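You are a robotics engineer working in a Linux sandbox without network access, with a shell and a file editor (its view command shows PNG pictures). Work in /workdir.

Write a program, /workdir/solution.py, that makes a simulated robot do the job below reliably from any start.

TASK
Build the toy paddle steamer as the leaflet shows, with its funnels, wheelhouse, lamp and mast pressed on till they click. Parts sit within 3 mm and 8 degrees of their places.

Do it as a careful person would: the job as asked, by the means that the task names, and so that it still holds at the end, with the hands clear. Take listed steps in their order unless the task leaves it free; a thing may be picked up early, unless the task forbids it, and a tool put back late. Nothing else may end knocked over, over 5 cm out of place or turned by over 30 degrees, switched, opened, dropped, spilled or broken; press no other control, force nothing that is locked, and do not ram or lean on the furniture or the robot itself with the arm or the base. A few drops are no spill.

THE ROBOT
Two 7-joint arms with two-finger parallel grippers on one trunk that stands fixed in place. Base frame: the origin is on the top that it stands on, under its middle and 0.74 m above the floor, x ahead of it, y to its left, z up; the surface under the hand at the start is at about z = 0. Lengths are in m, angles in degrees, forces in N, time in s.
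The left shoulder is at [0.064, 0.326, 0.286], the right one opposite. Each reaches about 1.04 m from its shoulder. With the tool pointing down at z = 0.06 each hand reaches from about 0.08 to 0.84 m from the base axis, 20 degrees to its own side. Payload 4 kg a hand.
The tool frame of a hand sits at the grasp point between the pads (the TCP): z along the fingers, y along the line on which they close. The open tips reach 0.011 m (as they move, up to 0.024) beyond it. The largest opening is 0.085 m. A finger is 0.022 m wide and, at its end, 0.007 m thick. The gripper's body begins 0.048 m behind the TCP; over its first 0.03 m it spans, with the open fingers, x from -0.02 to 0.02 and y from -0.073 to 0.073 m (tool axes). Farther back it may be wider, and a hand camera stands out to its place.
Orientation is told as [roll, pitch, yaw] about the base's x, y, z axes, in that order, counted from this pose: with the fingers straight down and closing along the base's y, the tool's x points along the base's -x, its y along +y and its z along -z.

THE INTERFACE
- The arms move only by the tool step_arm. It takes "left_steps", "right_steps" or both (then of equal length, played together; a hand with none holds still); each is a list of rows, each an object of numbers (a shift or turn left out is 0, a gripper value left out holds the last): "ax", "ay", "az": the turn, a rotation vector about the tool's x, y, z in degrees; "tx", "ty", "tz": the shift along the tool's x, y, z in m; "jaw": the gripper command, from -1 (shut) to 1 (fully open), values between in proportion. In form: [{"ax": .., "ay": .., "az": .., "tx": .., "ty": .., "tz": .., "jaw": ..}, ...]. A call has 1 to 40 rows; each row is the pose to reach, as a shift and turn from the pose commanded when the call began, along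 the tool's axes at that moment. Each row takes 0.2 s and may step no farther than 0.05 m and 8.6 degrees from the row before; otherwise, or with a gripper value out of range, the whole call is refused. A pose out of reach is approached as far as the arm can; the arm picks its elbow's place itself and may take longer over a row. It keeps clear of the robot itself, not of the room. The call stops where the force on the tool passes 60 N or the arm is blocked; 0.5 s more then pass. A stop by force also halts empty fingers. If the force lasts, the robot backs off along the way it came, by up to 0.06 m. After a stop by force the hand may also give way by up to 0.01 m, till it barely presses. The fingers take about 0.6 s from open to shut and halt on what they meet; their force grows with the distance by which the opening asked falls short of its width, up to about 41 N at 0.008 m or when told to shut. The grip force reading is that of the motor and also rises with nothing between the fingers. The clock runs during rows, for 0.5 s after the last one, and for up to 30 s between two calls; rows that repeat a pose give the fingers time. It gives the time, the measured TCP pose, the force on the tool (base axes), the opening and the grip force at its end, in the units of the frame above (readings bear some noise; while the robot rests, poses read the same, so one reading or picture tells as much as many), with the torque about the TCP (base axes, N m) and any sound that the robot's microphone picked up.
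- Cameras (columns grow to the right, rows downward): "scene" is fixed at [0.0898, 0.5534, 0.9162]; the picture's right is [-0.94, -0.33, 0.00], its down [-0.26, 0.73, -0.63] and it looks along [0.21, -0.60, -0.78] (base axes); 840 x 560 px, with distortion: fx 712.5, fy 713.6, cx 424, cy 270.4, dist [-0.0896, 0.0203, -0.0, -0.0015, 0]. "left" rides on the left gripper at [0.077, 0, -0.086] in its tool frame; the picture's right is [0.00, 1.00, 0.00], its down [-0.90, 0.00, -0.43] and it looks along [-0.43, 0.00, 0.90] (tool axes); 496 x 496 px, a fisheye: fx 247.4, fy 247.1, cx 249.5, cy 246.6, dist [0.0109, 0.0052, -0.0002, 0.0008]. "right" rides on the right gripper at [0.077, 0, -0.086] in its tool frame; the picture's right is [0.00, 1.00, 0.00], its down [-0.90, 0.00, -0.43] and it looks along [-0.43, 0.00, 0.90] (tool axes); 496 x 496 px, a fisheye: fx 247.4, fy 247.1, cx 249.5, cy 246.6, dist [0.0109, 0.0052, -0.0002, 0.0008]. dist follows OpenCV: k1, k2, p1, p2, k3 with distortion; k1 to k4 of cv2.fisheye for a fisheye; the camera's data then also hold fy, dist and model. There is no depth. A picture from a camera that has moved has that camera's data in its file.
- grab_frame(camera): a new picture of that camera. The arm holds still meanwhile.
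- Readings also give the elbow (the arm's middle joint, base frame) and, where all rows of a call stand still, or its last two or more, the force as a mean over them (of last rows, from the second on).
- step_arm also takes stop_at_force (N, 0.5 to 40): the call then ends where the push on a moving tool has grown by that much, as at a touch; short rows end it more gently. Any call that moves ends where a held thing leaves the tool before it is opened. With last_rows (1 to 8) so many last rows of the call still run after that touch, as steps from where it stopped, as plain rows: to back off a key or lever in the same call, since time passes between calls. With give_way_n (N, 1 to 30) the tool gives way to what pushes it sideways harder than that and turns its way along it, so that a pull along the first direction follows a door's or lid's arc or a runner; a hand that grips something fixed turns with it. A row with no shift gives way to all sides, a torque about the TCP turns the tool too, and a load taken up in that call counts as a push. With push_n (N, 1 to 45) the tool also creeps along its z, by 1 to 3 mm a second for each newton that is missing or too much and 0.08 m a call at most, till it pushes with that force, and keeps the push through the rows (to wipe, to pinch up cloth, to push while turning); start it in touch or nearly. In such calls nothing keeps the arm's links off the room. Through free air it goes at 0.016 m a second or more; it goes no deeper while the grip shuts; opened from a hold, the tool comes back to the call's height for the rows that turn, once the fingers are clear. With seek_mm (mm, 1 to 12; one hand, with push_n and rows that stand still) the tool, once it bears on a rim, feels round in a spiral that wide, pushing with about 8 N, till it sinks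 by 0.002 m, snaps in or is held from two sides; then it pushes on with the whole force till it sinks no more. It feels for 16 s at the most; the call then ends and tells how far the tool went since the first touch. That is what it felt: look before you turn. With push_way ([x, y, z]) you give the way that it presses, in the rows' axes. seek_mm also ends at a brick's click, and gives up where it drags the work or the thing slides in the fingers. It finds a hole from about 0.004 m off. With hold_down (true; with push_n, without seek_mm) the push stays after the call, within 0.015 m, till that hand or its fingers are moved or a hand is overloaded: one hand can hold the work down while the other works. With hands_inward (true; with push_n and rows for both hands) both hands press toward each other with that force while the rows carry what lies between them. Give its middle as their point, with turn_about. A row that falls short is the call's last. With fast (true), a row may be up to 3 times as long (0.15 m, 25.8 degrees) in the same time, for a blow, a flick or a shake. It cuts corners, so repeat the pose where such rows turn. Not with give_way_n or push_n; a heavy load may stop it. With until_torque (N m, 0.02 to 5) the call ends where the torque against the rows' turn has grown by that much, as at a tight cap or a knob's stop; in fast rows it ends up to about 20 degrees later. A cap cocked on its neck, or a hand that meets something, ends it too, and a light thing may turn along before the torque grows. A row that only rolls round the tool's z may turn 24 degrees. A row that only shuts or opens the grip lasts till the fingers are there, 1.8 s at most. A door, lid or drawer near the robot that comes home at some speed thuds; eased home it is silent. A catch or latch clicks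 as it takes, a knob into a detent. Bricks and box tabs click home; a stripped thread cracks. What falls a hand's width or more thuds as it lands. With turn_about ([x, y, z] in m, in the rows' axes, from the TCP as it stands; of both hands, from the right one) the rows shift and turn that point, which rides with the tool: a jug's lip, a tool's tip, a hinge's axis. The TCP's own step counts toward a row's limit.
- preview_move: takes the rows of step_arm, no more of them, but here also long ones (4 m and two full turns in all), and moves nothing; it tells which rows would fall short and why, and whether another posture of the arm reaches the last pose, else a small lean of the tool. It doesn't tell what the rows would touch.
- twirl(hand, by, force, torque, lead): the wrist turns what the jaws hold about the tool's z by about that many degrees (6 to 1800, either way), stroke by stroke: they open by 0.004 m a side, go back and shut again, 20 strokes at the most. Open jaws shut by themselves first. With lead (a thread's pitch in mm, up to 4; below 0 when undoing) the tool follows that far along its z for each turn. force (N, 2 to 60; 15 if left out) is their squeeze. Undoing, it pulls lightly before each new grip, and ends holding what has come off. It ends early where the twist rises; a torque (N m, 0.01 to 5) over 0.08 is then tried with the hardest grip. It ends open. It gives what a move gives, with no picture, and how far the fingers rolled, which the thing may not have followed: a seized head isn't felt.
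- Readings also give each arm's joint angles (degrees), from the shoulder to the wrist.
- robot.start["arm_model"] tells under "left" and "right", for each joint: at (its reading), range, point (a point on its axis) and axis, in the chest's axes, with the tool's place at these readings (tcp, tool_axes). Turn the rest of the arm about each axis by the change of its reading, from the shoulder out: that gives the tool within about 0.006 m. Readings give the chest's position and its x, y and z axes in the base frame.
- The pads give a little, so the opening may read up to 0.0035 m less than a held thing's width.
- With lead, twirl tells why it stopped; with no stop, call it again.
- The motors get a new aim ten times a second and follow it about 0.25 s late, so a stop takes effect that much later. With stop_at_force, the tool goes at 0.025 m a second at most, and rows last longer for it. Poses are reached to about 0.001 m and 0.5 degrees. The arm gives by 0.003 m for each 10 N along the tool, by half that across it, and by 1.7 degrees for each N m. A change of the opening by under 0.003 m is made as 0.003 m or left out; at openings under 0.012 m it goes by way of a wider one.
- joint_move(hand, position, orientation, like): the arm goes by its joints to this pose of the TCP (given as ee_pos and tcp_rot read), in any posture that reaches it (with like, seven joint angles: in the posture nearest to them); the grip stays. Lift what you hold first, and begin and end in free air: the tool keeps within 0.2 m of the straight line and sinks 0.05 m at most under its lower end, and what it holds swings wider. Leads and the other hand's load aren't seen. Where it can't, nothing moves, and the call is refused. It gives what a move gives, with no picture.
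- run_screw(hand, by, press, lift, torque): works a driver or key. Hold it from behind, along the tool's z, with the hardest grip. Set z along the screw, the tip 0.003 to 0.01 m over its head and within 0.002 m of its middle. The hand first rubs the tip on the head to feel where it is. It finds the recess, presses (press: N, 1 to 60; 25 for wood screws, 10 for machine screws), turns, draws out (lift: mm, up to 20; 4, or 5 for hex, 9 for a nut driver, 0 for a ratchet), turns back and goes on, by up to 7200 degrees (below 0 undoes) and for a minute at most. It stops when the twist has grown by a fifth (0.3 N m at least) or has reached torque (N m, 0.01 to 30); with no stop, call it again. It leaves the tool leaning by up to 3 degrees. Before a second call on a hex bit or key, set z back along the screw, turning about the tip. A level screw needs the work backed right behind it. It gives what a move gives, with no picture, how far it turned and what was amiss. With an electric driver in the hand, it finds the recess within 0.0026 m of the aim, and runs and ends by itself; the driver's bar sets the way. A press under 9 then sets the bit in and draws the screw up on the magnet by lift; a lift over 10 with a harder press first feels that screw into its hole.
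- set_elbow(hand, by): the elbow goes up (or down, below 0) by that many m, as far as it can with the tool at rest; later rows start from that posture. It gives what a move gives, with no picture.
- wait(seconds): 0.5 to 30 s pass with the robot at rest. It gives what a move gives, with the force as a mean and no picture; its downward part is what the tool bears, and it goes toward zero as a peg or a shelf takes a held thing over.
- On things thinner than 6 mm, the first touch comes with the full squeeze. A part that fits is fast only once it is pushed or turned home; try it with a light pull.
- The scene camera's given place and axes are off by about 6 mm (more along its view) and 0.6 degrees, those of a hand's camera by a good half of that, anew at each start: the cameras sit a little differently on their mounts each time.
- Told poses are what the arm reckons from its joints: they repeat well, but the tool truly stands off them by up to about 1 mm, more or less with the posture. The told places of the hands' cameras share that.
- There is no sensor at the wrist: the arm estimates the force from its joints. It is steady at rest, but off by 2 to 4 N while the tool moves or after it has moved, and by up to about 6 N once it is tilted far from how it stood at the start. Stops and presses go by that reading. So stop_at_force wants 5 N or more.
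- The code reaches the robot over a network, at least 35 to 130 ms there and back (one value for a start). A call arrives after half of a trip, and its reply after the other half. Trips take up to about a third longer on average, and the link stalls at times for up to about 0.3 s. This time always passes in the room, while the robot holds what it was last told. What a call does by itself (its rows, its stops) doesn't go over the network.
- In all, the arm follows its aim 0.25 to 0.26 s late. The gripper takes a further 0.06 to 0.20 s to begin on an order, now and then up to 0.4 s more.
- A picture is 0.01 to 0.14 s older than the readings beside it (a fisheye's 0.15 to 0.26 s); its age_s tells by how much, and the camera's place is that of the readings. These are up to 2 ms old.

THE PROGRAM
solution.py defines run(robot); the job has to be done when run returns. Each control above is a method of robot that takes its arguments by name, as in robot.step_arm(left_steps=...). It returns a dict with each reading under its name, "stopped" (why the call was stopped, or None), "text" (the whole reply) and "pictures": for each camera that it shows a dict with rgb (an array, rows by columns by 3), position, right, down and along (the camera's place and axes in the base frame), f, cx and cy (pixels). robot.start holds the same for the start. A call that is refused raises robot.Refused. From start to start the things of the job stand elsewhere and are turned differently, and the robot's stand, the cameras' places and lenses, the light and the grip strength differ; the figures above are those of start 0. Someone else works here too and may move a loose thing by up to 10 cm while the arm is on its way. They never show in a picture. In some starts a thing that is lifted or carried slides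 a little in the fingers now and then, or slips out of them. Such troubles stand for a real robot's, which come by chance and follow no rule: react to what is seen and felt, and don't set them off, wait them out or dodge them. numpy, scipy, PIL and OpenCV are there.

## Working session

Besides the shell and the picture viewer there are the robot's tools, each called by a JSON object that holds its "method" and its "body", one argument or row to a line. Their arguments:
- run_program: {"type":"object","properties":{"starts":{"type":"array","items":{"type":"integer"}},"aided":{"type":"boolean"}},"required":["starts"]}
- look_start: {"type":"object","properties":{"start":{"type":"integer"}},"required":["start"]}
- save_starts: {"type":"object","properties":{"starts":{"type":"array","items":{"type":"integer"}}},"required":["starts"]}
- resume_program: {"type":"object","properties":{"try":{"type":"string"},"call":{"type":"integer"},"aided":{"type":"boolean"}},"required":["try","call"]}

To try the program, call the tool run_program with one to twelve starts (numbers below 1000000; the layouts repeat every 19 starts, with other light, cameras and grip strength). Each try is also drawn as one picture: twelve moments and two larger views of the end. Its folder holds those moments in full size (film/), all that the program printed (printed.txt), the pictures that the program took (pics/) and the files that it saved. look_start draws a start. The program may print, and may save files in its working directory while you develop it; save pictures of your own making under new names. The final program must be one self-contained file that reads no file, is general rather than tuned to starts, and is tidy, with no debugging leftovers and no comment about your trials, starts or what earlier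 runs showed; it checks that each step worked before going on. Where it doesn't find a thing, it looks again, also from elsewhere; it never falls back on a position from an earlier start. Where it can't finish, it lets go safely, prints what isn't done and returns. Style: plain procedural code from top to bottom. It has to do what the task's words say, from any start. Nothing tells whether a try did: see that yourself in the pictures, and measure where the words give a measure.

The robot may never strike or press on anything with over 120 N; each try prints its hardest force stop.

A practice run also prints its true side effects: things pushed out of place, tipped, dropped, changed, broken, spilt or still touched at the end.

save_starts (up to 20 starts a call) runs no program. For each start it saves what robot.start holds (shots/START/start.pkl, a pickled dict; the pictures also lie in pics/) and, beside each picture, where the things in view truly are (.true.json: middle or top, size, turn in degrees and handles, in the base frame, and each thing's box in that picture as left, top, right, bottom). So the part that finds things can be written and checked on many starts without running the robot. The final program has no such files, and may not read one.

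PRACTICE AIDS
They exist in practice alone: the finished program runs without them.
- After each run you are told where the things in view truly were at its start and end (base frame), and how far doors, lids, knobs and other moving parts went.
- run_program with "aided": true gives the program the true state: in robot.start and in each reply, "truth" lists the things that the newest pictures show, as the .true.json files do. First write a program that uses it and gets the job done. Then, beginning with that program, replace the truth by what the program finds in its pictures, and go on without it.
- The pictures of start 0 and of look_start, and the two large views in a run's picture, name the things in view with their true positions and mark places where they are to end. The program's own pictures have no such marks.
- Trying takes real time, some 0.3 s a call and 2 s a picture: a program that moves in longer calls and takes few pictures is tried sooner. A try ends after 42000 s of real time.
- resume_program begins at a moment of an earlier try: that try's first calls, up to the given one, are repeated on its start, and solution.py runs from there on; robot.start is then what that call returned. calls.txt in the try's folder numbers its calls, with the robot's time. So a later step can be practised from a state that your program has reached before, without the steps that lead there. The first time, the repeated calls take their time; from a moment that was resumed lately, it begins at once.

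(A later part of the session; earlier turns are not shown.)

```bash
cd /workdir && cat src/40_robot* src/80_moving*
```

```text
# ---------------------------------------------------------------- the robot's body

SIDE = {"left": 1, "right": -1}
OTHER = {"left": "right", "right": "left"}
UPPER_ARM, FOREARM, WRIST, FOLDED = 0.4208, 0.3143, 0.3095, 0.29
OPEN = 0.085
LENS = np.array([0.077, 0, -0.086])
RELEASE = 2.5 * MM
BETWEEN_ARMS = 22 * MM
ASIDE, FAR_OUT = 24, 60


def tip_reach(opening):
    """How far the finger tips reach beyond the TCP."""
    return np.sqrt(0.0575 ** 2 - (0.037 - (OPEN - opening) / 2) ** 2) - 0.033


@lru_cache(maxsize=200)
def hand_boxes(opening):
    """The hand as boxes in the tool frame: low corners and high corners. The pads come first."""
    y, tip = opening / 2 / MM, tip_reach(opening) / MM
    outer = max(y + 32, 64)
    finger = [(-11, y, tip - 38, 11, y + 7.5, tip), (-11, y + 6, tip - 40, 11, y + 13.5, tip - 7),
              (-14, y + 3, tip - 56, 14, y + 32, tip - 41),
              (-19.5, min(y, 8 + y / 2), -62, 19.5, y + 15, tip - 38),
              (-14, y + 10, -62, 14, max(y + 32, 50), tip - 54), (-20, 0, -95, 20, outer, -50)]
    boxes = [(x0, min(s * y0, s * y1), z0, x1, max(s * y0, s * y1), z1)
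             for x0, y0, z0, x1, y1, z1 in finger for s in (1, -1)]
    boxes += [(-18, -25, -90, 18, 25, -48), (-30, -38, -100, 30, 38, -85), (-39, -39, -145, 39, 39, -98),
              (-58, -20, -125, -30, 20, -86), (62, -17, -115, 99, 17, -80), (35, -10, -125, 70, 10, -100),
              (30, -47, -178, 76, 47, -138), (-44, -44, -260, 44, 44, -145), (-52, -52, -360, 52, 52, -260)]
    boxes = np.array(boxes) * MM
    return boxes[:, :3], boxes[:, 3:]


@lru_cache(maxsize=200)
def hand_points(opening, spacing):
    """Points that fill the hand's boxes, their corners included."""
    return np.vstack([np.stack(np.meshgrid(*(np.linspace(a, b, int((b - a) / spacing) + 2)
                                             for a, b in zip(low, high))), -1).reshape(-1, 3)
                      for low, high in zip(*hand_boxes(opening))])


def shoulder_of(hand):
    return np.array([0.06, 0.33 * SIDE[hand], 0.2857])


def posture(hand, pose, swivel=0.0):
    """Joint angles, elbow and wrist for a tool pose, with the elbow swung aside by swivel degrees."""
    shoulder = shoulder_of(hand)
    wrist = pose[:3, 3] - WRIST * pose[:3, 2]
    line = wrist - shoulder
    span = length(line)
    bend = np.arccos(np.clip((span ** 2 - UPPER_ARM ** 2 - FOREARM ** 2) / (2 * UPPER_ARM * FOREARM), -1, 1))
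    lean = np.arccos(line[2] / span) - np.arctan2(FOREARM * np.sin(bend), UPPER_ARM + FOREARM * np.cos(bend))
    upper = turn(line, swivel) @ turn(Z, heading(line)) @ turn(Y, np.degrees(lean))
    rest = (upper @ turn(Y, np.degrees(bend))).T @ pose @ np.diag([-1, -1, 1, 1])
    first, last = euler_zyz(upper), euler_zyz(rest)
    if abs(first[2]) > 90:
        first = wrap(first * [1, -1, 1] + [180, 0, 180])
    side = SIDE[hand]
    joints = np.r_[first * [-side, 1, side], np.degrees(bend), last * [side, 1, side]]
    return joints, shoulder + UPPER_ARM * upper[:3, 2], wrist


def euler_zyz(m):
    return np.degrees([np.arctan2(m[1, 2], m[0, 2]), np.arccos(np.clip(m[2, 2], -1, 1)),
                       np.arctan2(m[2, 1], -m[2, 0])])


def polar_of(hand, pose, last_joint):
    """A pose as its arm sees it: bearing, distance, height, lean (two numbers) and spin."""
    line = pose[:3, 3] - shoulder_of(hand)
    local = turn(Z, -heading(line)) @ pose
    lean = unit(np.cross(-Z, local[:3, 2])) * angle(-Z, local[:3, 2])
    spin = heading((turn(lean, -length(lean)) @ local)[:3, 0])
    near = -SIDE[hand] * last_joint
    return np.array([heading(line), length(line[:2]), pose[2, 3], *lean[:2], near + wrap(spin - near)])


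def from_polar(hand, polar):
    bearing, distance, height, lean_x, lean_y, spin = polar
    return (shift(shoulder_of(hand) * [1, 1, 0]) @ turn(Z, bearing) @ shift(distance, 0, height)
            @ turn([lean_x, lean_y, 0], np.hypot(lean_x, lean_y)) @ turn(Z, spin + 180) @ DOWN)


# ---------------------------------------------------------------- moving and looking

def tool_at(hand, x, y, z, yaw, tilt=0):
    """A tool pose given for the left hand, and mirrored for the right one."""
    return shift(x, y * SIDE[hand], z) @ turn(Z, yaw * SIDE[hand]) @ turn(Y, -tilt) @ DOWN


def width_of(cell, hand):
    return cell["reading"][hand + "_gripper_width"]


def last_joint_of(cell, hand):
    return cell["reading"][hand + "_joint angles"][6]


def held_by(cell, hand):
    return [thing for thing in cell["things"] if thing.get("hand") == hand]


def command(cell, control, **arguments):
    """Call the robot and keep its reply; what a hand holds has moved along with it. False if the call is refused."""
    try:
        reading = getattr(cell["robot"], control)(**arguments)
    except cell["robot"].Refused:
        return False
    for hand in HANDS:
        for thing in held_by(cell, hand):
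            thing["pose"] = tool_pose(reading, hand) @ inverse(pose_of(cell, hand)) @ thing["pose"]
    cell["reading"] = reading
    cell["clicked"] |= any(sound in str(reading.get("heard")) for sound in ("snap", "click"))
    return True


def move(cell, hand, corners, step=45 * MM, opening=None, **options):
    """Take the tool through poses along straight lines. True if it got to the last one unhindered."""
    poses = []
    for a, b in zip([cell["aims"][hand]] + corners, corners):
        count = int(np.max(np.divide(gap(a, b), (step, 8)))) + 1
        poses += [blend(a, b, (i + 1) / count) for i in range(count)]
    jaw = {} if opening is None else {"jaw": float(np.clip(2 * opening / OPEN - 1, -1, 1))}
    rows = []
    for pose in inverse(cell["aims"][hand]) @ poses[:40]:
        numbers = np.r_[pose[:3, 3], np.degrees(rotation_between(np.eye(4), pose))].tolist()
        rows.append(dict(zip(("tx", "ty", "tz", "ax", "ay", "az"), numbers), **jaw))
    if not command(cell, "step_arm", **{hand + "_steps": rows}, **options):
        return False
    distance, turned = gap(pose_of(cell, hand), poses[len(rows) - 1])
    arrived = not cell["reading"]["stopped"] and distance < 4 * MM and turned < 2
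    cell["aims"][hand] = blend(poses[len(rows) - 1], pose_of(cell, hand), 0.3 if arrived else 1)
    if len(poses) > 40 and not cell["reading"]["stopped"] and distance < 30 * MM:
        return move(cell, hand, poses[40:], step, opening, **options)
    return arrived


def set_fingers(cell, hand, opening):
    move(cell, hand, [cell["aims"][hand]], opening=opening)


def rise(cell, hand, height, **options):
    return move(cell, hand, [shift(height * Z) @ pose_of(cell, hand)], **options)


def swing(hand, here, last_joint, goal):
    """Poses that take a hand round its shoulder to a goal."""
    start, end = polar_of(hand, here, last_joint), polar_of(hand, goal, posture(hand, goal)[0][6])
    count = int(max(gap(here, goal)[0] / 0.03, (length(end[3:] - start[3:]) + abs(end[0] - start[0]) / 2) / 7)) + 2
    return [from_polar(hand, polar) for polar in np.linspace(start, end, count)]


def eased(hand, pose, last_joint):
    """A pose, leant and rolled about its TCP as far as the wrist's range requires."""
    for _ in range(4):
        joints, elbow, wrist = posture(hand, pose)
        lean = unit(np.cross(pose[:3, 2], wrist - elbow)) * np.radians(0.7 * max(0, joints[5] - 114))
        roll = last_joint + wrap(joints[6] - last_joint)
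        pose = nudge(np.r_[0 * Z, lean], pose[:3, 3]) @ pose @ turn(Z, SIDE[hand] * (np.clip(roll, -166, 166) - roll))
    return pose


def route(cell, hand, goal):
    """A swing to a goal, raised as far as the things in its way and the elbow's range require."""
    here, held = pose_of(cell, hand), held_by(cell, hand)
    poses = swing(hand, here, last_joint_of(cell, hand), goal)
    openings = [thing["width"] for thing in held] or [0.02, OPEN]
    body = np.vstack([hand_points(opening, 12 * MM) for opening in openings] + [apply(inverse(here), cloud_of(held))])
    heights = height_map([thing for thing in cell["things"]
                          if not among(thing, held) and thing["kind"] not in ("arm base", "trunk")], 16 * MM)
    needed, leeway = [], 12 * MM + sum(0.45 * shape_of(thing["kind"])["radius"] for thing in held)
    for pose in poses:
        points, wrist = apply(pose, body), apply(pose, -WRIST * Z) - shoulder_of(hand)
        folded = np.sqrt(FOLDED ** 2 - length(wrist[:2]) ** 2) - wrist[2] if length(wrist) < FOLDED else 0
        needed.append(pose[2, 3] + max(folded, *(heights[map_cells(points)].clip(30 * MM) + leeway - points[:, 2])))
    needed = np.max([needed, needed[1:] + [0], [0] + needed[:-1]], 0)
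    arch = np.minimum(np.maximum.accumulate(needed), np.maximum.accumulate(needed[::-1])[::-1])
    rolls = np.linspace(last_joint_of(cell, hand), posture(hand, goal)[0][6], len(poses))
    return [eased(hand, shift((height - pose[2, 3]) * Z) @ pose, roll) for height, pose, roll in zip(arch, poses, rolls)]


def arm_of(cell, hand):
    return arm_balls(hand, pose_of(cell, hand), width_of(cell, hand), np.array(cell["reading"][hand + "_elbow"]))


def sweep(cell, hand, poses):
    """Balls that fill the room which an arm, and what it holds, needs to pass through some poses."""
    back = inverse(pose_of(cell, hand))
    return np.vstack([arm_balls(hand, pose) for pose in poses]
                     + [np.r_[apply(pose @ back, centre_of(thing)), shape_of(thing["kind"])["radius"]]
                        for pose in poses for thing in held_by(cell, hand)])


def room_along(cell, hand, poses):
    return apart(sweep(cell, hand, poses), arm_of(cell, OTHER[hand]))


def straighten(cell, hand, pose):
    """Go by the joints to a pose in free air, if the arm is far from the plain elbow-up posture for it."""
    joints = posture(hand, pose)[0]
    if abs(joints - cell["reading"][hand + "_joint angles"]).max() > 45:
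        orientation = Rotation.from_matrix((pose @ DOWN)[:3, :3]).as_euler("xyz", degrees=True)
        if command(cell, "joint_move", hand=hand, position=pose[:3, 3].tolist(), orientation=orientation.tolist(),
                   like=joints.tolist()):
            cell["aims"][hand] = pose_of(cell, hand)


def raise_elbow(cell, hand):
    """The elbow drifts aside as the arm moves. Bring it back over the line from shoulder to wrist."""
    way = posture(hand, pose_of(cell, hand))[1] - cell["reading"][hand + "_elbow"]
    if way[2] > 15 * MM:
        command(cell, "set_elbow", hand=hand, by=float(way[2]))


def park(cell, hand, bearing=ASIDE):
    """Swing an arm out to its side. If the arms are entangled, that one goes first which has more room to."""
    def way_out(which, to):
        return route(cell, which, parking(which, last_joint_of(cell, which), to))

    if room_along(cell, hand, way_out(hand, bearing)) < BETWEEN_ARMS:
        first = max(HANDS, key=lambda which: room_along(cell, which, way_out(which, FAR_OUT)[1:]))
        arrived = move(cell, first, way_out(first, FAR_OUT))
        if first == hand:
            return arrived
    return move(cell, hand, way_out(hand, bearing))


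def travel(cell, hand, goal, opening=None):
    """Take a hand over everything to a goal, with the other arm out of its way. True if it arrived."""
    raise_elbow(cell, hand)
    poses = route(cell, hand, goal)
    poses += [poses[-1], goal]
    for bearing in (ASIDE, FAR_OUT):
        if room_along(cell, hand, poses + [shift(-50 * MM * Z) @ goal]) < BETWEEN_ARMS:
            park(cell, OTHER[hand], bearing)
            raise_elbow(cell, OTHER[hand])
    return room_along(cell, hand, poses) > 5 * MM and move(cell, hand, poses, opening=opening)


def start_afresh(cell, hand, pose):
    """After a move to a pose has fallen short: remember that, clear the way and untwist the arm."""
    cell["failures"].append((hand, pose))
    park(cell, OTHER[hand], FAR_OUT)
    if not held_by(cell, hand) and park(cell, hand):
        straighten(cell, hand, pose_of(cell, hand))


def look(cell, hand):
    command(cell, "wait", seconds=0.5)
    picture = cell["robot"].grab_frame(camera=hand)["pictures"][hand]
    return view_of(picture, hand, cell["reading"])


def vantage_points(cell, hand, points, other_arm):
    """Poses from which a free hand can look at some points, each with how good its view is."""
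    middle, (lens, mount) = points.mean(0), cell["lenses"][hand]
    heights, body = height_map(cell["things"], 20 * MM), hand_points(OPEN, 20 * MM)
    poses = [pose_of(cell, hand)]
    for bearing, distance, slope, tilt, roll in np.random.default_rng(0).uniform(
            (0, 0.15, 10, 10, 0), (360, 0.32, 55, 70, 360), (2500, 5)):
        poses.append(shift(middle) @ turn(Z, bearing) @ shift(turn(Y, slope)[:3, 0] * -distance) @ turn(Y, -tilt)
                     @ DOWN @ turn(Z, roll) @ shift(-mount[:3, 3]))
    found = []
    for pose in poses:
        awkward = strain(hand, pose)
        if awkward > 2.2 or apart(arm_balls(hand, pose), other_arm) < BETWEEN_ARMS + 5 * MM:
            continue
        filled = apply(pose, body)
        if np.min(filled[:, 2] - heights[map_cells(filled)]) > 25 * MM:
            hands = {hand: (pose, OPEN), OTHER[hand]: (pose_of(cell, OTHER[hand]), width_of(cell, OTHER[hand]))}
            seen = in_sight(dict(lens, hands=hands), pose @ mount, points, cell["things"]).mean()
            worth = seen / max(length((pose @ mount)[:3, 3] - middle), 0.17) * (1 - 0.1 * awkward)
            way = abs(posture(hand, pose)[0] - cell["reading"][hand + "_joint angles"]).max()
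            found.append((worth * (1.2 if pose is poses[0] else 1 - way / 600), pose))
    return found


def look_across(cell, hand, points, eyes):
    """Look at points with a free hand, from another side than these eyes did. The other arm keeps room to work."""
    middle, lens = points.mean(0), cell["lenses"][hand][1][:3, 3]
    other_arm = np.vstack([arm_of(cell, OTHER[hand]) + [0, 0, height, 0] for height in (-0.06, -0.03, 0, 0.04)])

    def merit(vantage):
        sight = unit(apply(vantage[1], lens) - middle)
        return vantage[0] * min([length(np.cross(sight, unit(eye - middle))) for eye in eyes] + [0.8])

    for _, pose in sorted(vantage_points(cell, hand, points, other_arm), key=merit, reverse=True):
        last_joint, way_in = posture(hand, pose)[0][6], route(cell, hand, pose) + [pose]
        way_out = swing(hand, pose, last_joint, parking(hand, last_joint, FAR_OUT))
        if gap(pose, pose_of(cell, hand))[0] < MM and width_of(cell, hand) > OPEN - 5 * MM:
            break
        if min(room_along(cell, hand, way_in), apart(sweep(cell, hand, way_out), other_arm)) > BETWEEN_ARMS:
            if not move(cell, hand, way_in, opening=OPEN) and apart(arm_of(cell, hand), other_arm) < BETWEEN_ARMS:
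                park(cell, hand, FAR_OUT)
            break
    return look(cell, hand)
```

```bash
cd /workdir && cat src/70_planning* src/85_tracking*
```

```text
# ---------------------------------------------------------------- room to move

def clearance(pose, opening, offsets, cloud, enough=12 * MM):
    """The gap between a hand and a cloud of points, for each offset of the hand along its own axes."""
    points, gaps = apply(inverse(pose), cloud), np.full(len(offsets), enough)
    lows, highs = hand_boxes(opening)
    below, above = offsets.min(0) - enough, offsets.max(0) + enough
    points = points[((points > lows.min(0) + below) & (points < highs.max(0) + above)).all(1)]
    for low, high in zip(lows, highs):
        near = points[((points > low + below) & (points < high + above)).all(1)]
        if len(near):
            near = near[::1 + len(near) // 600] - offsets[:, None]
            gaps = np.minimum(gaps, length(np.maximum(low - near, near - high).clip(0)).min(1))
    return gaps


def arm_balls(hand, pose, opening=OPEN, elbow=None):
    """Balls (middle and radius) that fill an arm from its finger tips to its shoulder."""
    _, usual_elbow, wrist = posture(hand, pose)
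    pad = opening / 2 / MM
    half = [(0, pad + 5, 0, 25), (0, pad + 10, -40, 30), (0, 35, -75, 44), (0, 0, -120, 52), (-44, 0, -105, 30),
            (80, 0, -98, 31), (53, 25, -158, 38)]
    balls = np.array([(x, side * y, z, radius) for x, y, z, radius in half for side in (1, -1)]) * MM
    joints = [apply(pose, -0.16 * Z), wrist, usual_elbow if elbow is None else elbow, shoulder_of(hand)]
    links = np.vstack([np.linspace(a, b, 10) for a, b in zip(joints, joints[1:])])
    return np.c_[np.vstack([apply(pose, balls[:, :3]), links]), np.r_[balls[:, 3], np.full(len(links), 0.05)]]


def apart(balls, others):
    return (length(balls[:, None, :3] - others[:, :3]) - balls[:, 3:] - others[:, 3]).min()


def parking(hand, last_joint, bearing):
    return from_polar(hand, (bearing * SIDE[hand], 0.35, 0.24, 0, 0, np.clip(-SIDE[hand] * last_joint, -120, 120)))


@lru_cache(maxsize=None)
def parked_arm(hand):
    return arm_balls(hand, parking(hand, 0, FAR_OUT))


def strain(hand, pose, room=12 * MM, leniency=0):
    """How awkward a tool pose is for an arm: infinitely, if it cannot take it and leave the other arm some room."""
    tilt = angle(pose[:3, 2], -Z)
    if tilt > 84 + 2 * leniency:
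        return np.inf
    joints, _, wrist = posture(hand, pose)
    off_pole = length(np.linspace(shoulder_of(hand), wrist, 20)[:, :2]).min()
    off_shoulder = length(np.maximum(wrist - shoulder_of(hand), [-1, -1, 0]))
    spare = leniency + np.array([150 - abs(joints[0]), min(143 - joints[3], 180 * (off_shoulder - 0.243)),
                                 joints[3] - 22, 115 - abs(joints[4]), joints[5] - 14, 114 - joints[5],
                                 160 - abs(joints[6]), 150 * (off_pole - 0.055)])
    if spare.min() > 0 and min(SIDE[hand] * wrist[1], SIDE[hand] * pose[1, 3]) < -0.12:
        spare = np.r_[spare, leniency + 300 * (apart(arm_balls(hand, pose), parked_arm(OTHER[hand])) - room)]
    if spare.min() < 0:
        return np.inf
    return (np.sum((1 - spare / 15).clip(0) ** 2) + 0.5 * (tilt / 45) ** 2 + 0.2 * (joints[6] / 160) ** 2
            + 4 * length(pose[:2, 3] - shoulder_of(hand)[:2]) ** 3 + 25 * min(0, SIDE[hand] * wrist[1]) ** 2)


# ---------------------------------------------------------------- choosing grasps

def holds(kind):
    """Where two pads can hold a part: middle, turn from closing along y, width, half length and half height."""
    plain, across, faces = np.eye(4), turn(Z, 90), turn(X, 90)
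    buoy = [((0, 0, 4.5), plain, 27.4, 0, 1.5)]
    table = {
        "axle": [((0, 51, 13), plain, 18, 11, 11)],
        "main deck": [((x, 0, DECK / 2), plain, 58, 11, DECK / 2) for x in (-85, -55, 10, 46, 56)]
        + [((x, 0, DECK / 2), faces, DECK, 11, 29) for x in (-55, 0, 56)],
        "saloon": [((x, 0, SALOON / 2), plain, 46, 11, SALOON / 2) for x in (0, 20, 40)]
        + [((0, 0, SALOON / 2), faces, SALOON, 11, 23)],
        "upper deck": [((x, 0, UPPER / 2), plain, 54, 11, UPPER / 2) for x in (-50, -25, 0, 25, 50)]
        + [((0, 0, UPPER / 2), faces, UPPER, 11, 27)],
        "funnel": [((0, 0, 18), plain, 23.6, 0, 18), ((0, 0, 22.3), faces, 44.7, 6, 6)],
        "funnel top": [((0, 0, 6), plain, 25.4, 0, 6), ((0, 0, 6), faces, 12, 11, 11)],
        "wheelhouse": [((0, 0, 13), plain, 34, 11, 13), ((0, 0, 13), across, 30, 13, 13)],
        "roof": [((0, 0, 4.5), plain, 39.4, 0, 4.5)],
        "lifeboat": [((0, 0, 6.5), plain, 49.6, 1.3, 6.5), ((0, 0, 6.5), across, 22, 11, 6.5),
                     ((0, 0, 6.5), faces, 13, 10, 10)],
        "lamp": [((0, 0, 6.8), plain, 15.8, 0, 6.8), ((0, 0, 9.8), faces, 19.6, 4, 4)],
        "orange ring": buoy,
        "white ring": buoy,
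        "barrel": [((0, 0, 10), plain, 20.4, 0, 2.5), ((0, 0, 10), faces, 20, 7, 7)],
        "mast": [((0, 0, 41), plain, 10, 0, 17)],
        "flag": [((0, 0, 10), turn(Z, yaw), 13.6, 0, 10) for yaw in (0, 18, -18, 65, -65)]}
    return [(shift(np.multiply(middle, MM)) @ way @ turn(Z, about), *sizes) for middle, way, *sizes in table[kind]
            for about in ((0,) if kind in ROUND and way is plain else (0, 180))]


@lru_cache(maxsize=None)
def grasps(kind):
    """Tool poses in a part's frame. Each has offsets across its pads, and what a poor hold costs at each."""
    found = []
    for hold, width, half_length, half_height in holds(kind):
        by_faces = abs(hold[2, 1]) > 0.5
        patch = np.array([(x * half_length, 0, z * half_height)
                          for x in np.linspace(-0.8, 0.8, 5) for z in np.linspace(-0.95, 0.95, 20)])
        depths = np.arange(2 - half_height / 2, half_height + 5, max(0.5, half_height / 9))
        offsets = np.array([(x, 0, depth) for x in np.arange(-15, 15.1, 1.5) for depth in depths])
        for tilt in np.arange(0, 1 if kind == "axle" or (by_faces and kind in ROUND) else 360, 7.5):
            x, _, z = (apply(inverse(turn(Y, tilt) @ DOWN), patch) - offsets[:, None]).transpose(2, 0, 1)
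            touch = (-z / 3).clip(0, 1) * ((11 - abs(x)) / 2).clip(0, 1) * (z > -24)
            held = 2 * half_height * touch.mean(1) + 1e-9
            costs = (6 / held + 0.03 * abs(np.sum(touch * x, 1)) / (touch.sum(1) + 1e-9)
                     + 0.05 * (-z.min(1) - 16).clip(0) + 15 * abs(hold[0, 3]) + by_faces)
            pose = hold @ turn(Y, tilt) @ DOWN @ shift(0, 0, -tip_reach(width * MM))
            sound = costs < costs.min() + 2
            toward_palm = np.max((hold[:2, 3] - shape_of(kind)["corners"][:, :2]) @ unit(pose[:2, 2]))
            if toward_palm < 50 * MM or not 0.1 < pose[2, 2] < 0.94:
                found.append({"pose": pose, "width": width * MM, "offsets": offsets[sound] * MM, "costs": costs[sound]})
    least = min(grasp["costs"].min() for grasp in found)
    return [dict(grasp, costs=grasp["costs"] - least) for grasp in found]


def site_of(cell, thing, poses):
    """What surrounds a part at these poses: its level, and all else as a cloud of points, overhangs walled in."""
    shape, others = shape_of(thing["kind"]), [other for other in cell["things"] if other is not thing]
    centre, level = apply(poses[0], shape["middle"]), apply(poses[0], shape["corners"])[:, 2].min()
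    if lean_of(dict(thing, pose=poses[0])) > 12:
        level = max(level - 30 * MM, floor_under(cell, centre))
    walls = [apply(shift(-drop * MM * Z) @ other["pose"], shape_of("upper deck")["points"])
             for other in others if other["kind"] == "upper deck" for drop in (12, 24)]
    cloud = np.vstack([cloud_of(others + [cell["board"]])] + walls)
    aside, radius = length((cloud - centre)[:, :2]), shape["radius"] + 30 * MM
    return {"poses": poses, "centre": centre, "level": level, "radius": radius,
            "cloud": cloud[(aside < 0.45) & ((aside > radius) | (cloud[:, 2] > level + MM))]}


def screened(site, pose):
    """Whether something would stand between the hand's camera and the part, with both a little above the site."""
    eye, line = apply(pose, LENS) + 12 * MM * Z, site["centre"] - apply(pose, LENS)
    points = site["cloud"][site["cloud"][:, 2] > site["centre"][2] + 12 * MM] - eye
    along = (points @ line / (line @ line)).clip(0, 1)
    return (length(points - along[:, None] * line) < 5 * MM).any()


def crowding(cell, site, pose, width, offsets, play):
    """What it costs to have the fingers here, opened by some play on each side, for each offset of the hand."""
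    corners = apply(pose, hand_points(width, 1.0)[None] + offsets[:, None])
    near = length((corners - site["centre"])[..., :2]) < site["radius"]
    under = (corners[..., 2] - np.maximum(floor_under(cell, corners, 2 * MM), site["level"] * near)).min(1) / MM
    costs, free = np.full(len(offsets), np.inf), under > 0.7
    if free.any():
        around = clearance(pose, width + 2 * play, offsets[free], site["cloud"]) / MM
        costs[free] = np.where(around > 0.5, 0.6 / under[free] ** 2 + 2 / (around + 1e-9) - 1 / 6, np.inf)
        costs += 1.5 * screened(site, pose)
    return costs


def best_ends(cell, site, grasp, ranked, plays, budget):
    """For each offset of a grasp, the cheapest of the ranked tool poses at a site: its cost, pose and play."""
    costs, choices = np.full(len(grasp["offsets"]), np.inf), {}
    for awkward, pose in ranked:
        if awkward > budget:
            break
        for play in plays:
            here = (awkward + crowding(cell, site, pose, grasp["width"], grasp["offsets"], play)
                    + 100 * (plays[0] - play))
            choices.update({i: (pose, play) for i in np.flatnonzero(here < costs)})
            costs = np.minimum(costs, here)
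    return costs, choices


def plan_move(cell, thing, start, goals, budget):
    """The best way to take a part from a pose and set it at one of the goal poses, or None."""
    kind = thing["kind"]
    sites = site_of(cell, thing, [start @ same for same in symmetries(kind)]), site_of(cell, thing, goals)
    options, best = [], None
    for hand in HANDS:
        for grasp in grasps(kind):
            picks, places = ([(strain(hand, pose, room * MM) + 2 * failed_at(cell, hand, pose), pose)
                              for pose in site["poses"] @ grasp["pose"]] for site, room in zip(sites, (12, 55)))
            picks = [(cost + reluctance(cell, hand, pose), pose) for cost, pose in picks if cost < budget]
            ends = [sorted(ranked, key=lambda entry: entry[0]) for ranked in (picks, places)]
            if picks:
                options.append((grasp["costs"].min() + ends[0][0][0] + ends[1][0][0], hand, grasp, ends))
    for least, hand, grasp, ends in sorted(options, key=lambda option: option[0]):
        if least > budget:
            break
        (pick_costs, picks), (place_costs, places) = (
            best_ends(cell, site, grasp, ranked, plays, ranked[0][0] + budget - least)
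            for site, ranked, plays in zip(sites, ends, ((6 * MM, RELEASE), (RELEASE,))))
        costs = grasp["costs"] + pick_costs + place_costs
        own_gaps = clearance(grasp["pose"], grasp["width"] + 4 * MM, grasp["offsets"], shape_of(kind)["cloud"], MM)
        costs[own_gaps < MM] = np.inf
        i = costs.argmin()
        if costs[i] < budget:
            budget, offset = 0.85 * costs[i] - 0.05, shift(grasp["offsets"][i])
            best = {"cost": costs[i], "hand": hand, "width": grasp["width"], "opening": grasp["width"] + 2 * picks[i][1],
                    "pick": picks[i][0] @ offset, "place": places[i][0] @ offset}
    return best


def failed_at(cell, hand, pose):
    """About how often a hand has failed at a pose like this one."""
    failures = [gap(pose, failed) for which, failed in cell["failures"] if which == hand]
    return sum(max(0, 1 - degrees / 50) for metres, degrees in failures if metres < 0.04)


def reluctance(cell, hand, pose):
    """Rather stay with the way that a hand is already poised than change it."""
    distance, turned = gap(pose_of(cell, hand), pose)
    return 0.5 if distance > 0.12 else min(turned / 60, 0.5)


def free_spot(cell, thing, obstacles, attitudes_there):
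    """A place on the board with room round it for a hand and for a part in one of these attitudes."""
    grid = np.array(list(product(range(-BOARD[0], BOARD[0], 10), range(-BOARD[1], BOARD[1], 10), [BOARD[2]]))) * MM
    spots, cloud = apply(cell["board"]["pose"], grid), shape_of(thing["kind"])["cloud"]
    gaps = cv2.distanceTransform((height_map(obstacles, 0) == 0).astype(np.uint8), cv2.DIST_L2, 5) * MAP_STEP
    rooms = []
    for attitude in attitudes_there:
        points = spots[:, None] + apply(attitude, cloud[::1 + len(cloud) // 150])
        to_edge = np.multiply(BOARD[:2], MM) - abs(apply(inverse(cell["board"]["pose"]), points)[..., :2])
        rooms.append(np.minimum(gaps[map_cells(points)], to_edge.min(2)).min(1))
    merit = np.max(rooms, 0).clip(None, 70 * MM) - 0.05 * length(spots - centre_of(thing))
    return spots[np.argmax(merit - 0.2 * abs(spots[:, 0] - 0.36) - (np.max(rooms, 0) < 8 * MM))]


def handy_lies(cell, thing):
    """Groups of poses at a free spot, by how near they bring a part to being fitted.

    It is upright; or lies with its top to the far arm; or stands on an edge, ready to be laid over; or is overturned.
    """
    kind, shape = thing["kind"], shape_of(thing["kind"])
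    obstacles = without(cell, thing)["things"] + [{"kind": "axle", "pose": place_of(cell, 1)}]
    yaws = [turn(Z, yaw) for yaw in range(0, attitudes(kind)[0][1], 30)]
    spot = free_spot(cell, thing, obstacles, [yaw @ shift(-shape["middle"]) for yaw in yaws])
    bearing = heading(shoulder_of("right" if spot[1] > 0 else "left") - spot)
    heights = height_map(obstacles, 6 * MM)

    def with_room(turns):
        poses = [rest(cell, kind, shift(spot) @ attitude @ shift(-shape["middle"])) for attitude in turns]
        return [pose @ same for pose in poses if not heights[map_cells(apply(pose, shape["cloud"]))].any()
                for same in symmetries(kind)]

    others = [attitude for attitude, _, _ in attitudes(kind)[1:]]
    tips = [nudge(np.r_[0 * Z, np.radians(size) * np.cross(Z, way)], way * np.max(shape["corners"] @ way))
            for way, size in [(Y, 45), (-Y, 45)] + list(product((X, -X), (55, 70))) * (kind in DECKS)]
    groups = (with_room(yaws),
              with_room(turn(Z, bearing + aside - heading(attitude[:3, 2])) @ attitude for attitude in others
                        if abs(attitude[2, 2]) < 0.5 and kind != "saloon" for aside in (-15, 0, 15)),
              [pose @ tip for pose in with_room(yaws) for tip in tips if kind in FLAT],
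              with_room(yaw @ attitude for attitude in others if attitude[2, 2] < -0.5 for yaw in yaws))
    return [group for group in groups if group]


def best_release(cell, thing, goals):
    """The tool pose that sets a held part at one of the goal poses most easily, and its cost."""
    hand, site = thing["hand"], site_of(cell, thing, goals)
    poses = [goal @ inverse(thing["pose"]) @ pose_of(cell, hand) for goal in goals]
    costs = [strain(hand, pose, 50 * MM, 3) + 6 * failed_at(cell, hand, pose)
             + min(crowding(cell, site, pose, thing["width"], np.zeros((1, 3)), RELEASE)[0],
                   15 + crowding(cell, site, shift(3 * MM * Z) @ pose, thing["width"], np.zeros((1, 3)), 0)[0])
             for pose in poses]
    return poses[np.argmin(costs)], min(costs)


# ---------------------------------------------------------------- the boat

# The leaflet's steps: the part, the step whose part carries it (0 is the hull), its place on that part (x and z),
# how far it goes down over its peg (all in mm), and whether it clicks.
STACK = HULL_TOP + DECK + SALOON + UPPER
STEPS = (("hull", None, 0, 0, 0, False),
         ("axle", 0, 0, 32.3, 10, False),
         ("main deck", 0, 0, HULL_TOP, 60, False),
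         ("saloon", 0, 0, HULL_TOP + DECK, 50, False),
         ("upper deck", 0, 0, STACK - UPPER, 24, False),
         ("funnel", 0, -POST, STACK, 16, True),
         ("funnel", 0, POST, STACK, 16, True),
         ("funnel top", 5, 0, 36, 9, False),
         ("funnel top", 6, 0, 36, 9, False),
         ("wheelhouse", 4, 56, UPPER, 7, True),
         ("roof", 9, 0.4, 26, 18, False),
         ("lifeboat", 4, -56, UPPER, 9, False),
         ("lamp", 9, 0, 35, 9, True),
         ("orange ring", 2, -92, DECK, 22, False),
         ("white ring", 2, -92, DECK + 8.7, 13, False),
         ("barrel", 2, 98, DECK, 10, False),
         ("mast", 2, 131, DECK, 12, True),
         ("flag", 16, 0, 59.5, 23, False))


def place_of(cell, step):
    _, carrier, x, z, _, _ = STEPS[step]
    pose = cell["boat"][carrier]["pose"] @ shift(x * MM, 0, z * MM)
    if STEPS[carrier][0] in ROUND:
        pose[:3, :3] = cell["boat"][0]["pose"][:3, :3]
    return pose


def goals_of(cell, step):
    return [place_of(cell, step) @ same for same in symmetries(STEPS[step][0])]


def in_place(cell, thing, step, proud=0.0):
    """Whether all of a part is close to its place, or at most so much higher."""
    place, corners = nearest_twin(thing["kind"], place_of(cell, step), thing["pose"]), shape_of(thing["kind"])["corners"]
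    place = shift(np.clip(thing["pose"][2, 3] - place[2, 3], 0, proud) * Z) @ place
    return (length(apply(place, corners) - apply(thing["pose"], corners)).max() < 2.8 * MM
            and gap(place, thing["pose"])[1] < 7)


def rides_on(step, carrier):
    return step == carrier or (step > 0 and rides_on(STEPS[step][1], carrier))


def boat_freedoms(cell):
    """The whole boat may have slid on the board, and each part, with all that it carries, has a little play."""
    boat, freedoms = cell["boat"], []
    for step, thing in sorted(boat.items()):
        riders = [boat[other] for other in boat if rides_on(other, step)]
        if step:
            thing["pose"] = frame(*thing["pose"][:3, :3].T, place_of(cell, step)[:3, 3])
        slide, spin = (0.3, 0.7) if step else (3, 1.5)
        freedoms.append(freedom(riders, thing["pose"], (slide, slide, 0), (0, 0, spin)))
    return freedoms


def track_boat(cell, views):
    """Fit the boat to pictures; if it has been pushed, search by its paints. Gives the share of edges that match."""
    parts = list(cell["boat"].values())
    began = [dict(thing) for thing in parts]

    def match(push):
        for thing, was in zip(parts, began):
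            thing["pose"] = push @ was["pose"]
        fit(cell, views, boat_freedoms(cell), (8, 5, 3, 2))
        return sum(thing["matched"] for thing in parts) / (sum(thing["shown"] for thing in parts) + 60)

    score = match(np.eye(4))
    if score < 0.5:
        bright = [thing for thing in began if thing["kind"] in ("hull", "axle", "main deck", "upper deck")]
        push = cover_paints(cell, views, bright, np.array([0.04, 0.04, 0, 0, 0, 0.2]))
        best = max((push @ shift(began[0]["pose"][:3, :2] @ offset * MM)
                    for offset in product((-14, -7, 0, 7, 14), (-5, 0, 5))), key=match)
        score = match(best if match(best) > max(0.35, score + 0.1) else np.eye(4))
    return score


def in_the_way(cell, step):
    """The other loose parts that lie where a step's part has to go."""
    kind = STEPS[step][0]
    points = cloud_of([{"kind": kind, "pose": place_of(cell, step)}])
    return [thing for thing in loose_parts(cell) if thing["kind"] != kind
            and (height_map([thing], 4 * MM)[map_cells(points)] > points[:, 2] - 2 * MM).any()]


def add_to_boat(cell, thing, step):
    place = place_of(cell, step)
    skew = rotation_between(place, nearest_twin(thing["kind"], thing["pose"], place))[2]
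    thing.update(pose=place @ turn(Z, np.degrees(skew)), views=[])
    cell["boat"][step] = thing


# ---------------------------------------------------------------- keeping track of the parts

SURVEY = ((0.54, 0.34, 0.26, 30, 0), (0.36, 0.3, 0.22, 30, 0), (0.25, 0.22, 0.2, 0, -15))
OVER_BOARD = ((0.33, 0.05, 0.19, 0, 0), (0.32, 0.08, 0.19, 90, 10), (0.33, 0.05, 0.19, 180, 0))
BIG = ("main deck", "saloon", "upper deck", "axle")
SMALL = ("funnel", "lifeboat", "orange ring", "wheelhouse", "white ring", "roof", "lamp", "flag", "barrel",
         "funnel top", "mast")


def convincing(thing):
    return thing["score"] > (0.4 if thing["kind"] in ("hull", "mast") else 0.5)


def loose_parts(cell, kinds=BIG + SMALL):
    return [thing for thing in cell["things"]
            if thing["kind"] in kinds and "hand" not in thing and not among(thing, cell["boat"].values())]


def without(cell, *things):
    return dict(cell, things=[other for other in cell["things"] if not among(other, things)])


def forget(cell, thing):
    cell.update(without(cell, thing))


def around(point, radius):
    return np.array([point[:2] - radius, point[:2] + radius])


def look_over_table(cell, aside):
    """Pictures of the whole table, taken from the survey's stops or some way aside from them."""
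    views = []
    for hand, stop in product(HANDS, SURVEY + OVER_BOARD):
        travel(cell, hand, shift(aside) @ tool_at(hand, *stop), OPEN)
        views.append(look(cell, hand))
        cell["lenses"][hand] = dict(views[-1], rgb=None), inverse(pose_of(cell, hand)) @ views[-1]["told"]
    return views


def find_missing(cell, views, kinds, area):
    """Search for each part whose place is not known: on the board and the table, then on top of the other things."""
    for kind in kinds:
        for _ in range(sum(row[0] == kind for row in STEPS) - sum(thing["kind"] == kind for thing in cell["things"])):
            found = [search(cell, views, kind, area)]
            if found[0]["score"] < 0.8:
                parts = [thing for thing in cell["things"] if "halo" not in thing]
                found.append(search(dict(cell, relief=height_map(parts, 0)), views, kind, area))
                found += [try_pose(cell, views, kind, place_of(cell, step)) for step, row in enumerate(STEPS)
                          if row[0] == kind and row[1] in cell["boat"] and step not in cell["boat"]]
            if kind in BIG and cell["effort"] > 1 and max(found, key=SCORE)["score"] < 1:
                found.append(search_propped(cell, views, kind))
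            thing = max(found, key=SCORE)
            if convincing(thing):
                right_way_round(cell, thing["views"], thing)
                cell["things"].append(thing)


def survey(cell, aside):
    """Look over the table, calibrate the cameras on the three big parts, and find the rest. False without a hull."""
    for hand in HANDS:
        straighten(cell, hand, tool_at(hand, *SURVEY[0]))
    views = look_over_table(cell, aside)
    central = views[3:6] + views[9:]
    balance_colours(cell, views[1:6] + views[7:])
    cell["board"] = find_board(cell, views)
    big = [search(cell, central, "hull")]
    if not convincing(big[0]):
        return False
    cell["slack"] = 0.45
    fit(cell, views, [resting_freedom(cell, big[0], 5)], (16, 12, 8, 5, 3, 2), calibrate=True)
    cell["things"].append(big[0])
    cell["boat"][0] = big[0]
    for kind in BIG[:2]:
        big += filter(convincing, [search(cell, central, kind)])
    fit(cell, views, [resting_freedom(cell, thing, 5) for thing in big], calibrate=True)
    cell["things"] += big[1:]
    cell["board"] = find_board(cell, views)
    for view in views:
        view["maps"].clear()
    cell["things"].append(find_leaflet(cell, views))
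    find_missing(cell, views, BIG + SMALL, WORKSPACE)
    return True


def survey_again(cell, aside):
    """Check on the boat and on the loose parts, but for those under a big one, and search for what is not in place."""
    views = look_over_table(cell, aside)
    track_boat(cell, views)
    for kinds, lids in ((BIG, ()), (SMALL, BIG)):
        covered = height_map(loose_parts(cell, lids), 10 * MM) > 0
        for thing in loose_parts(cell, kinds):
            found = try_pose(without(cell, thing), views, thing["kind"], thing["pose"])
            if found["score"] > (0.95 if kinds is BIG else 0.8):
                thing.update(found)
            elif not covered[map_cells(centre_of(thing))]:
                forget(cell, thing)
        find_missing(cell, views, kinds, WITHIN_REACH)


def look_closely(cell, thing, view):
    """Correct a loose part's pose from a close picture. Forget the part if it is not there or anywhere near."""
    kind, others, radius = thing["kind"], without(cell, thing), shape_of(thing["kind"])["radius"]
    views = [view] + thing["views"][:3]
    found = try_pose(others, views, kind, thing["pose"])
    nearby = search(others, views, kind, around(centre_of(thing), radius + 20 * MM))
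    found = nearby if nearby["score"] > found["score"] + 0.03 else found
    fit(others, [view], [freedom([found], shift(centre_of(found)), (3, 3, 0), (0, 0, 3))], (6, 3, 2))
    there, found["score"] = presence(others, [view], found) > 0.4, resemblance(others, [view], found)
    if not there or found["score"] < 0.85:
        moved = search(others, [view], kind, around(centre_of(thing), radius + 0.13))
        if convincing(moved) and moved["score"] > found["score"] + 0.15 * there:
            there, found = True, moved
    if there:
        right_way_round(others, [view], found)
        thing.update(found)
    else:
        forget(cell, thing)
    return there


def check_neighbours(cell, thing, view):
    """Someone may have moved the parts that lay round this one."""
    for other in loose_parts(without(cell, thing)):
        points = apply(other["pose"], shape_of(other["kind"])["skin"][::10])
        if (length(centre_of(other) - centre_of(thing)) < 0.16
                and in_sight(view, camera_of(cell, view), points, without(cell, other)["things"]).mean() > 0.7):
            found = try_pose(without(cell, other), [view], other["kind"], other["pose"])
            if presence(without(cell, other), [view], found) < 0.25:
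                moved = search(without(cell, other), [view], other["kind"], around(centre_of(other), 0.16))
                if convincing(moved):
                    other.update(moved)
```

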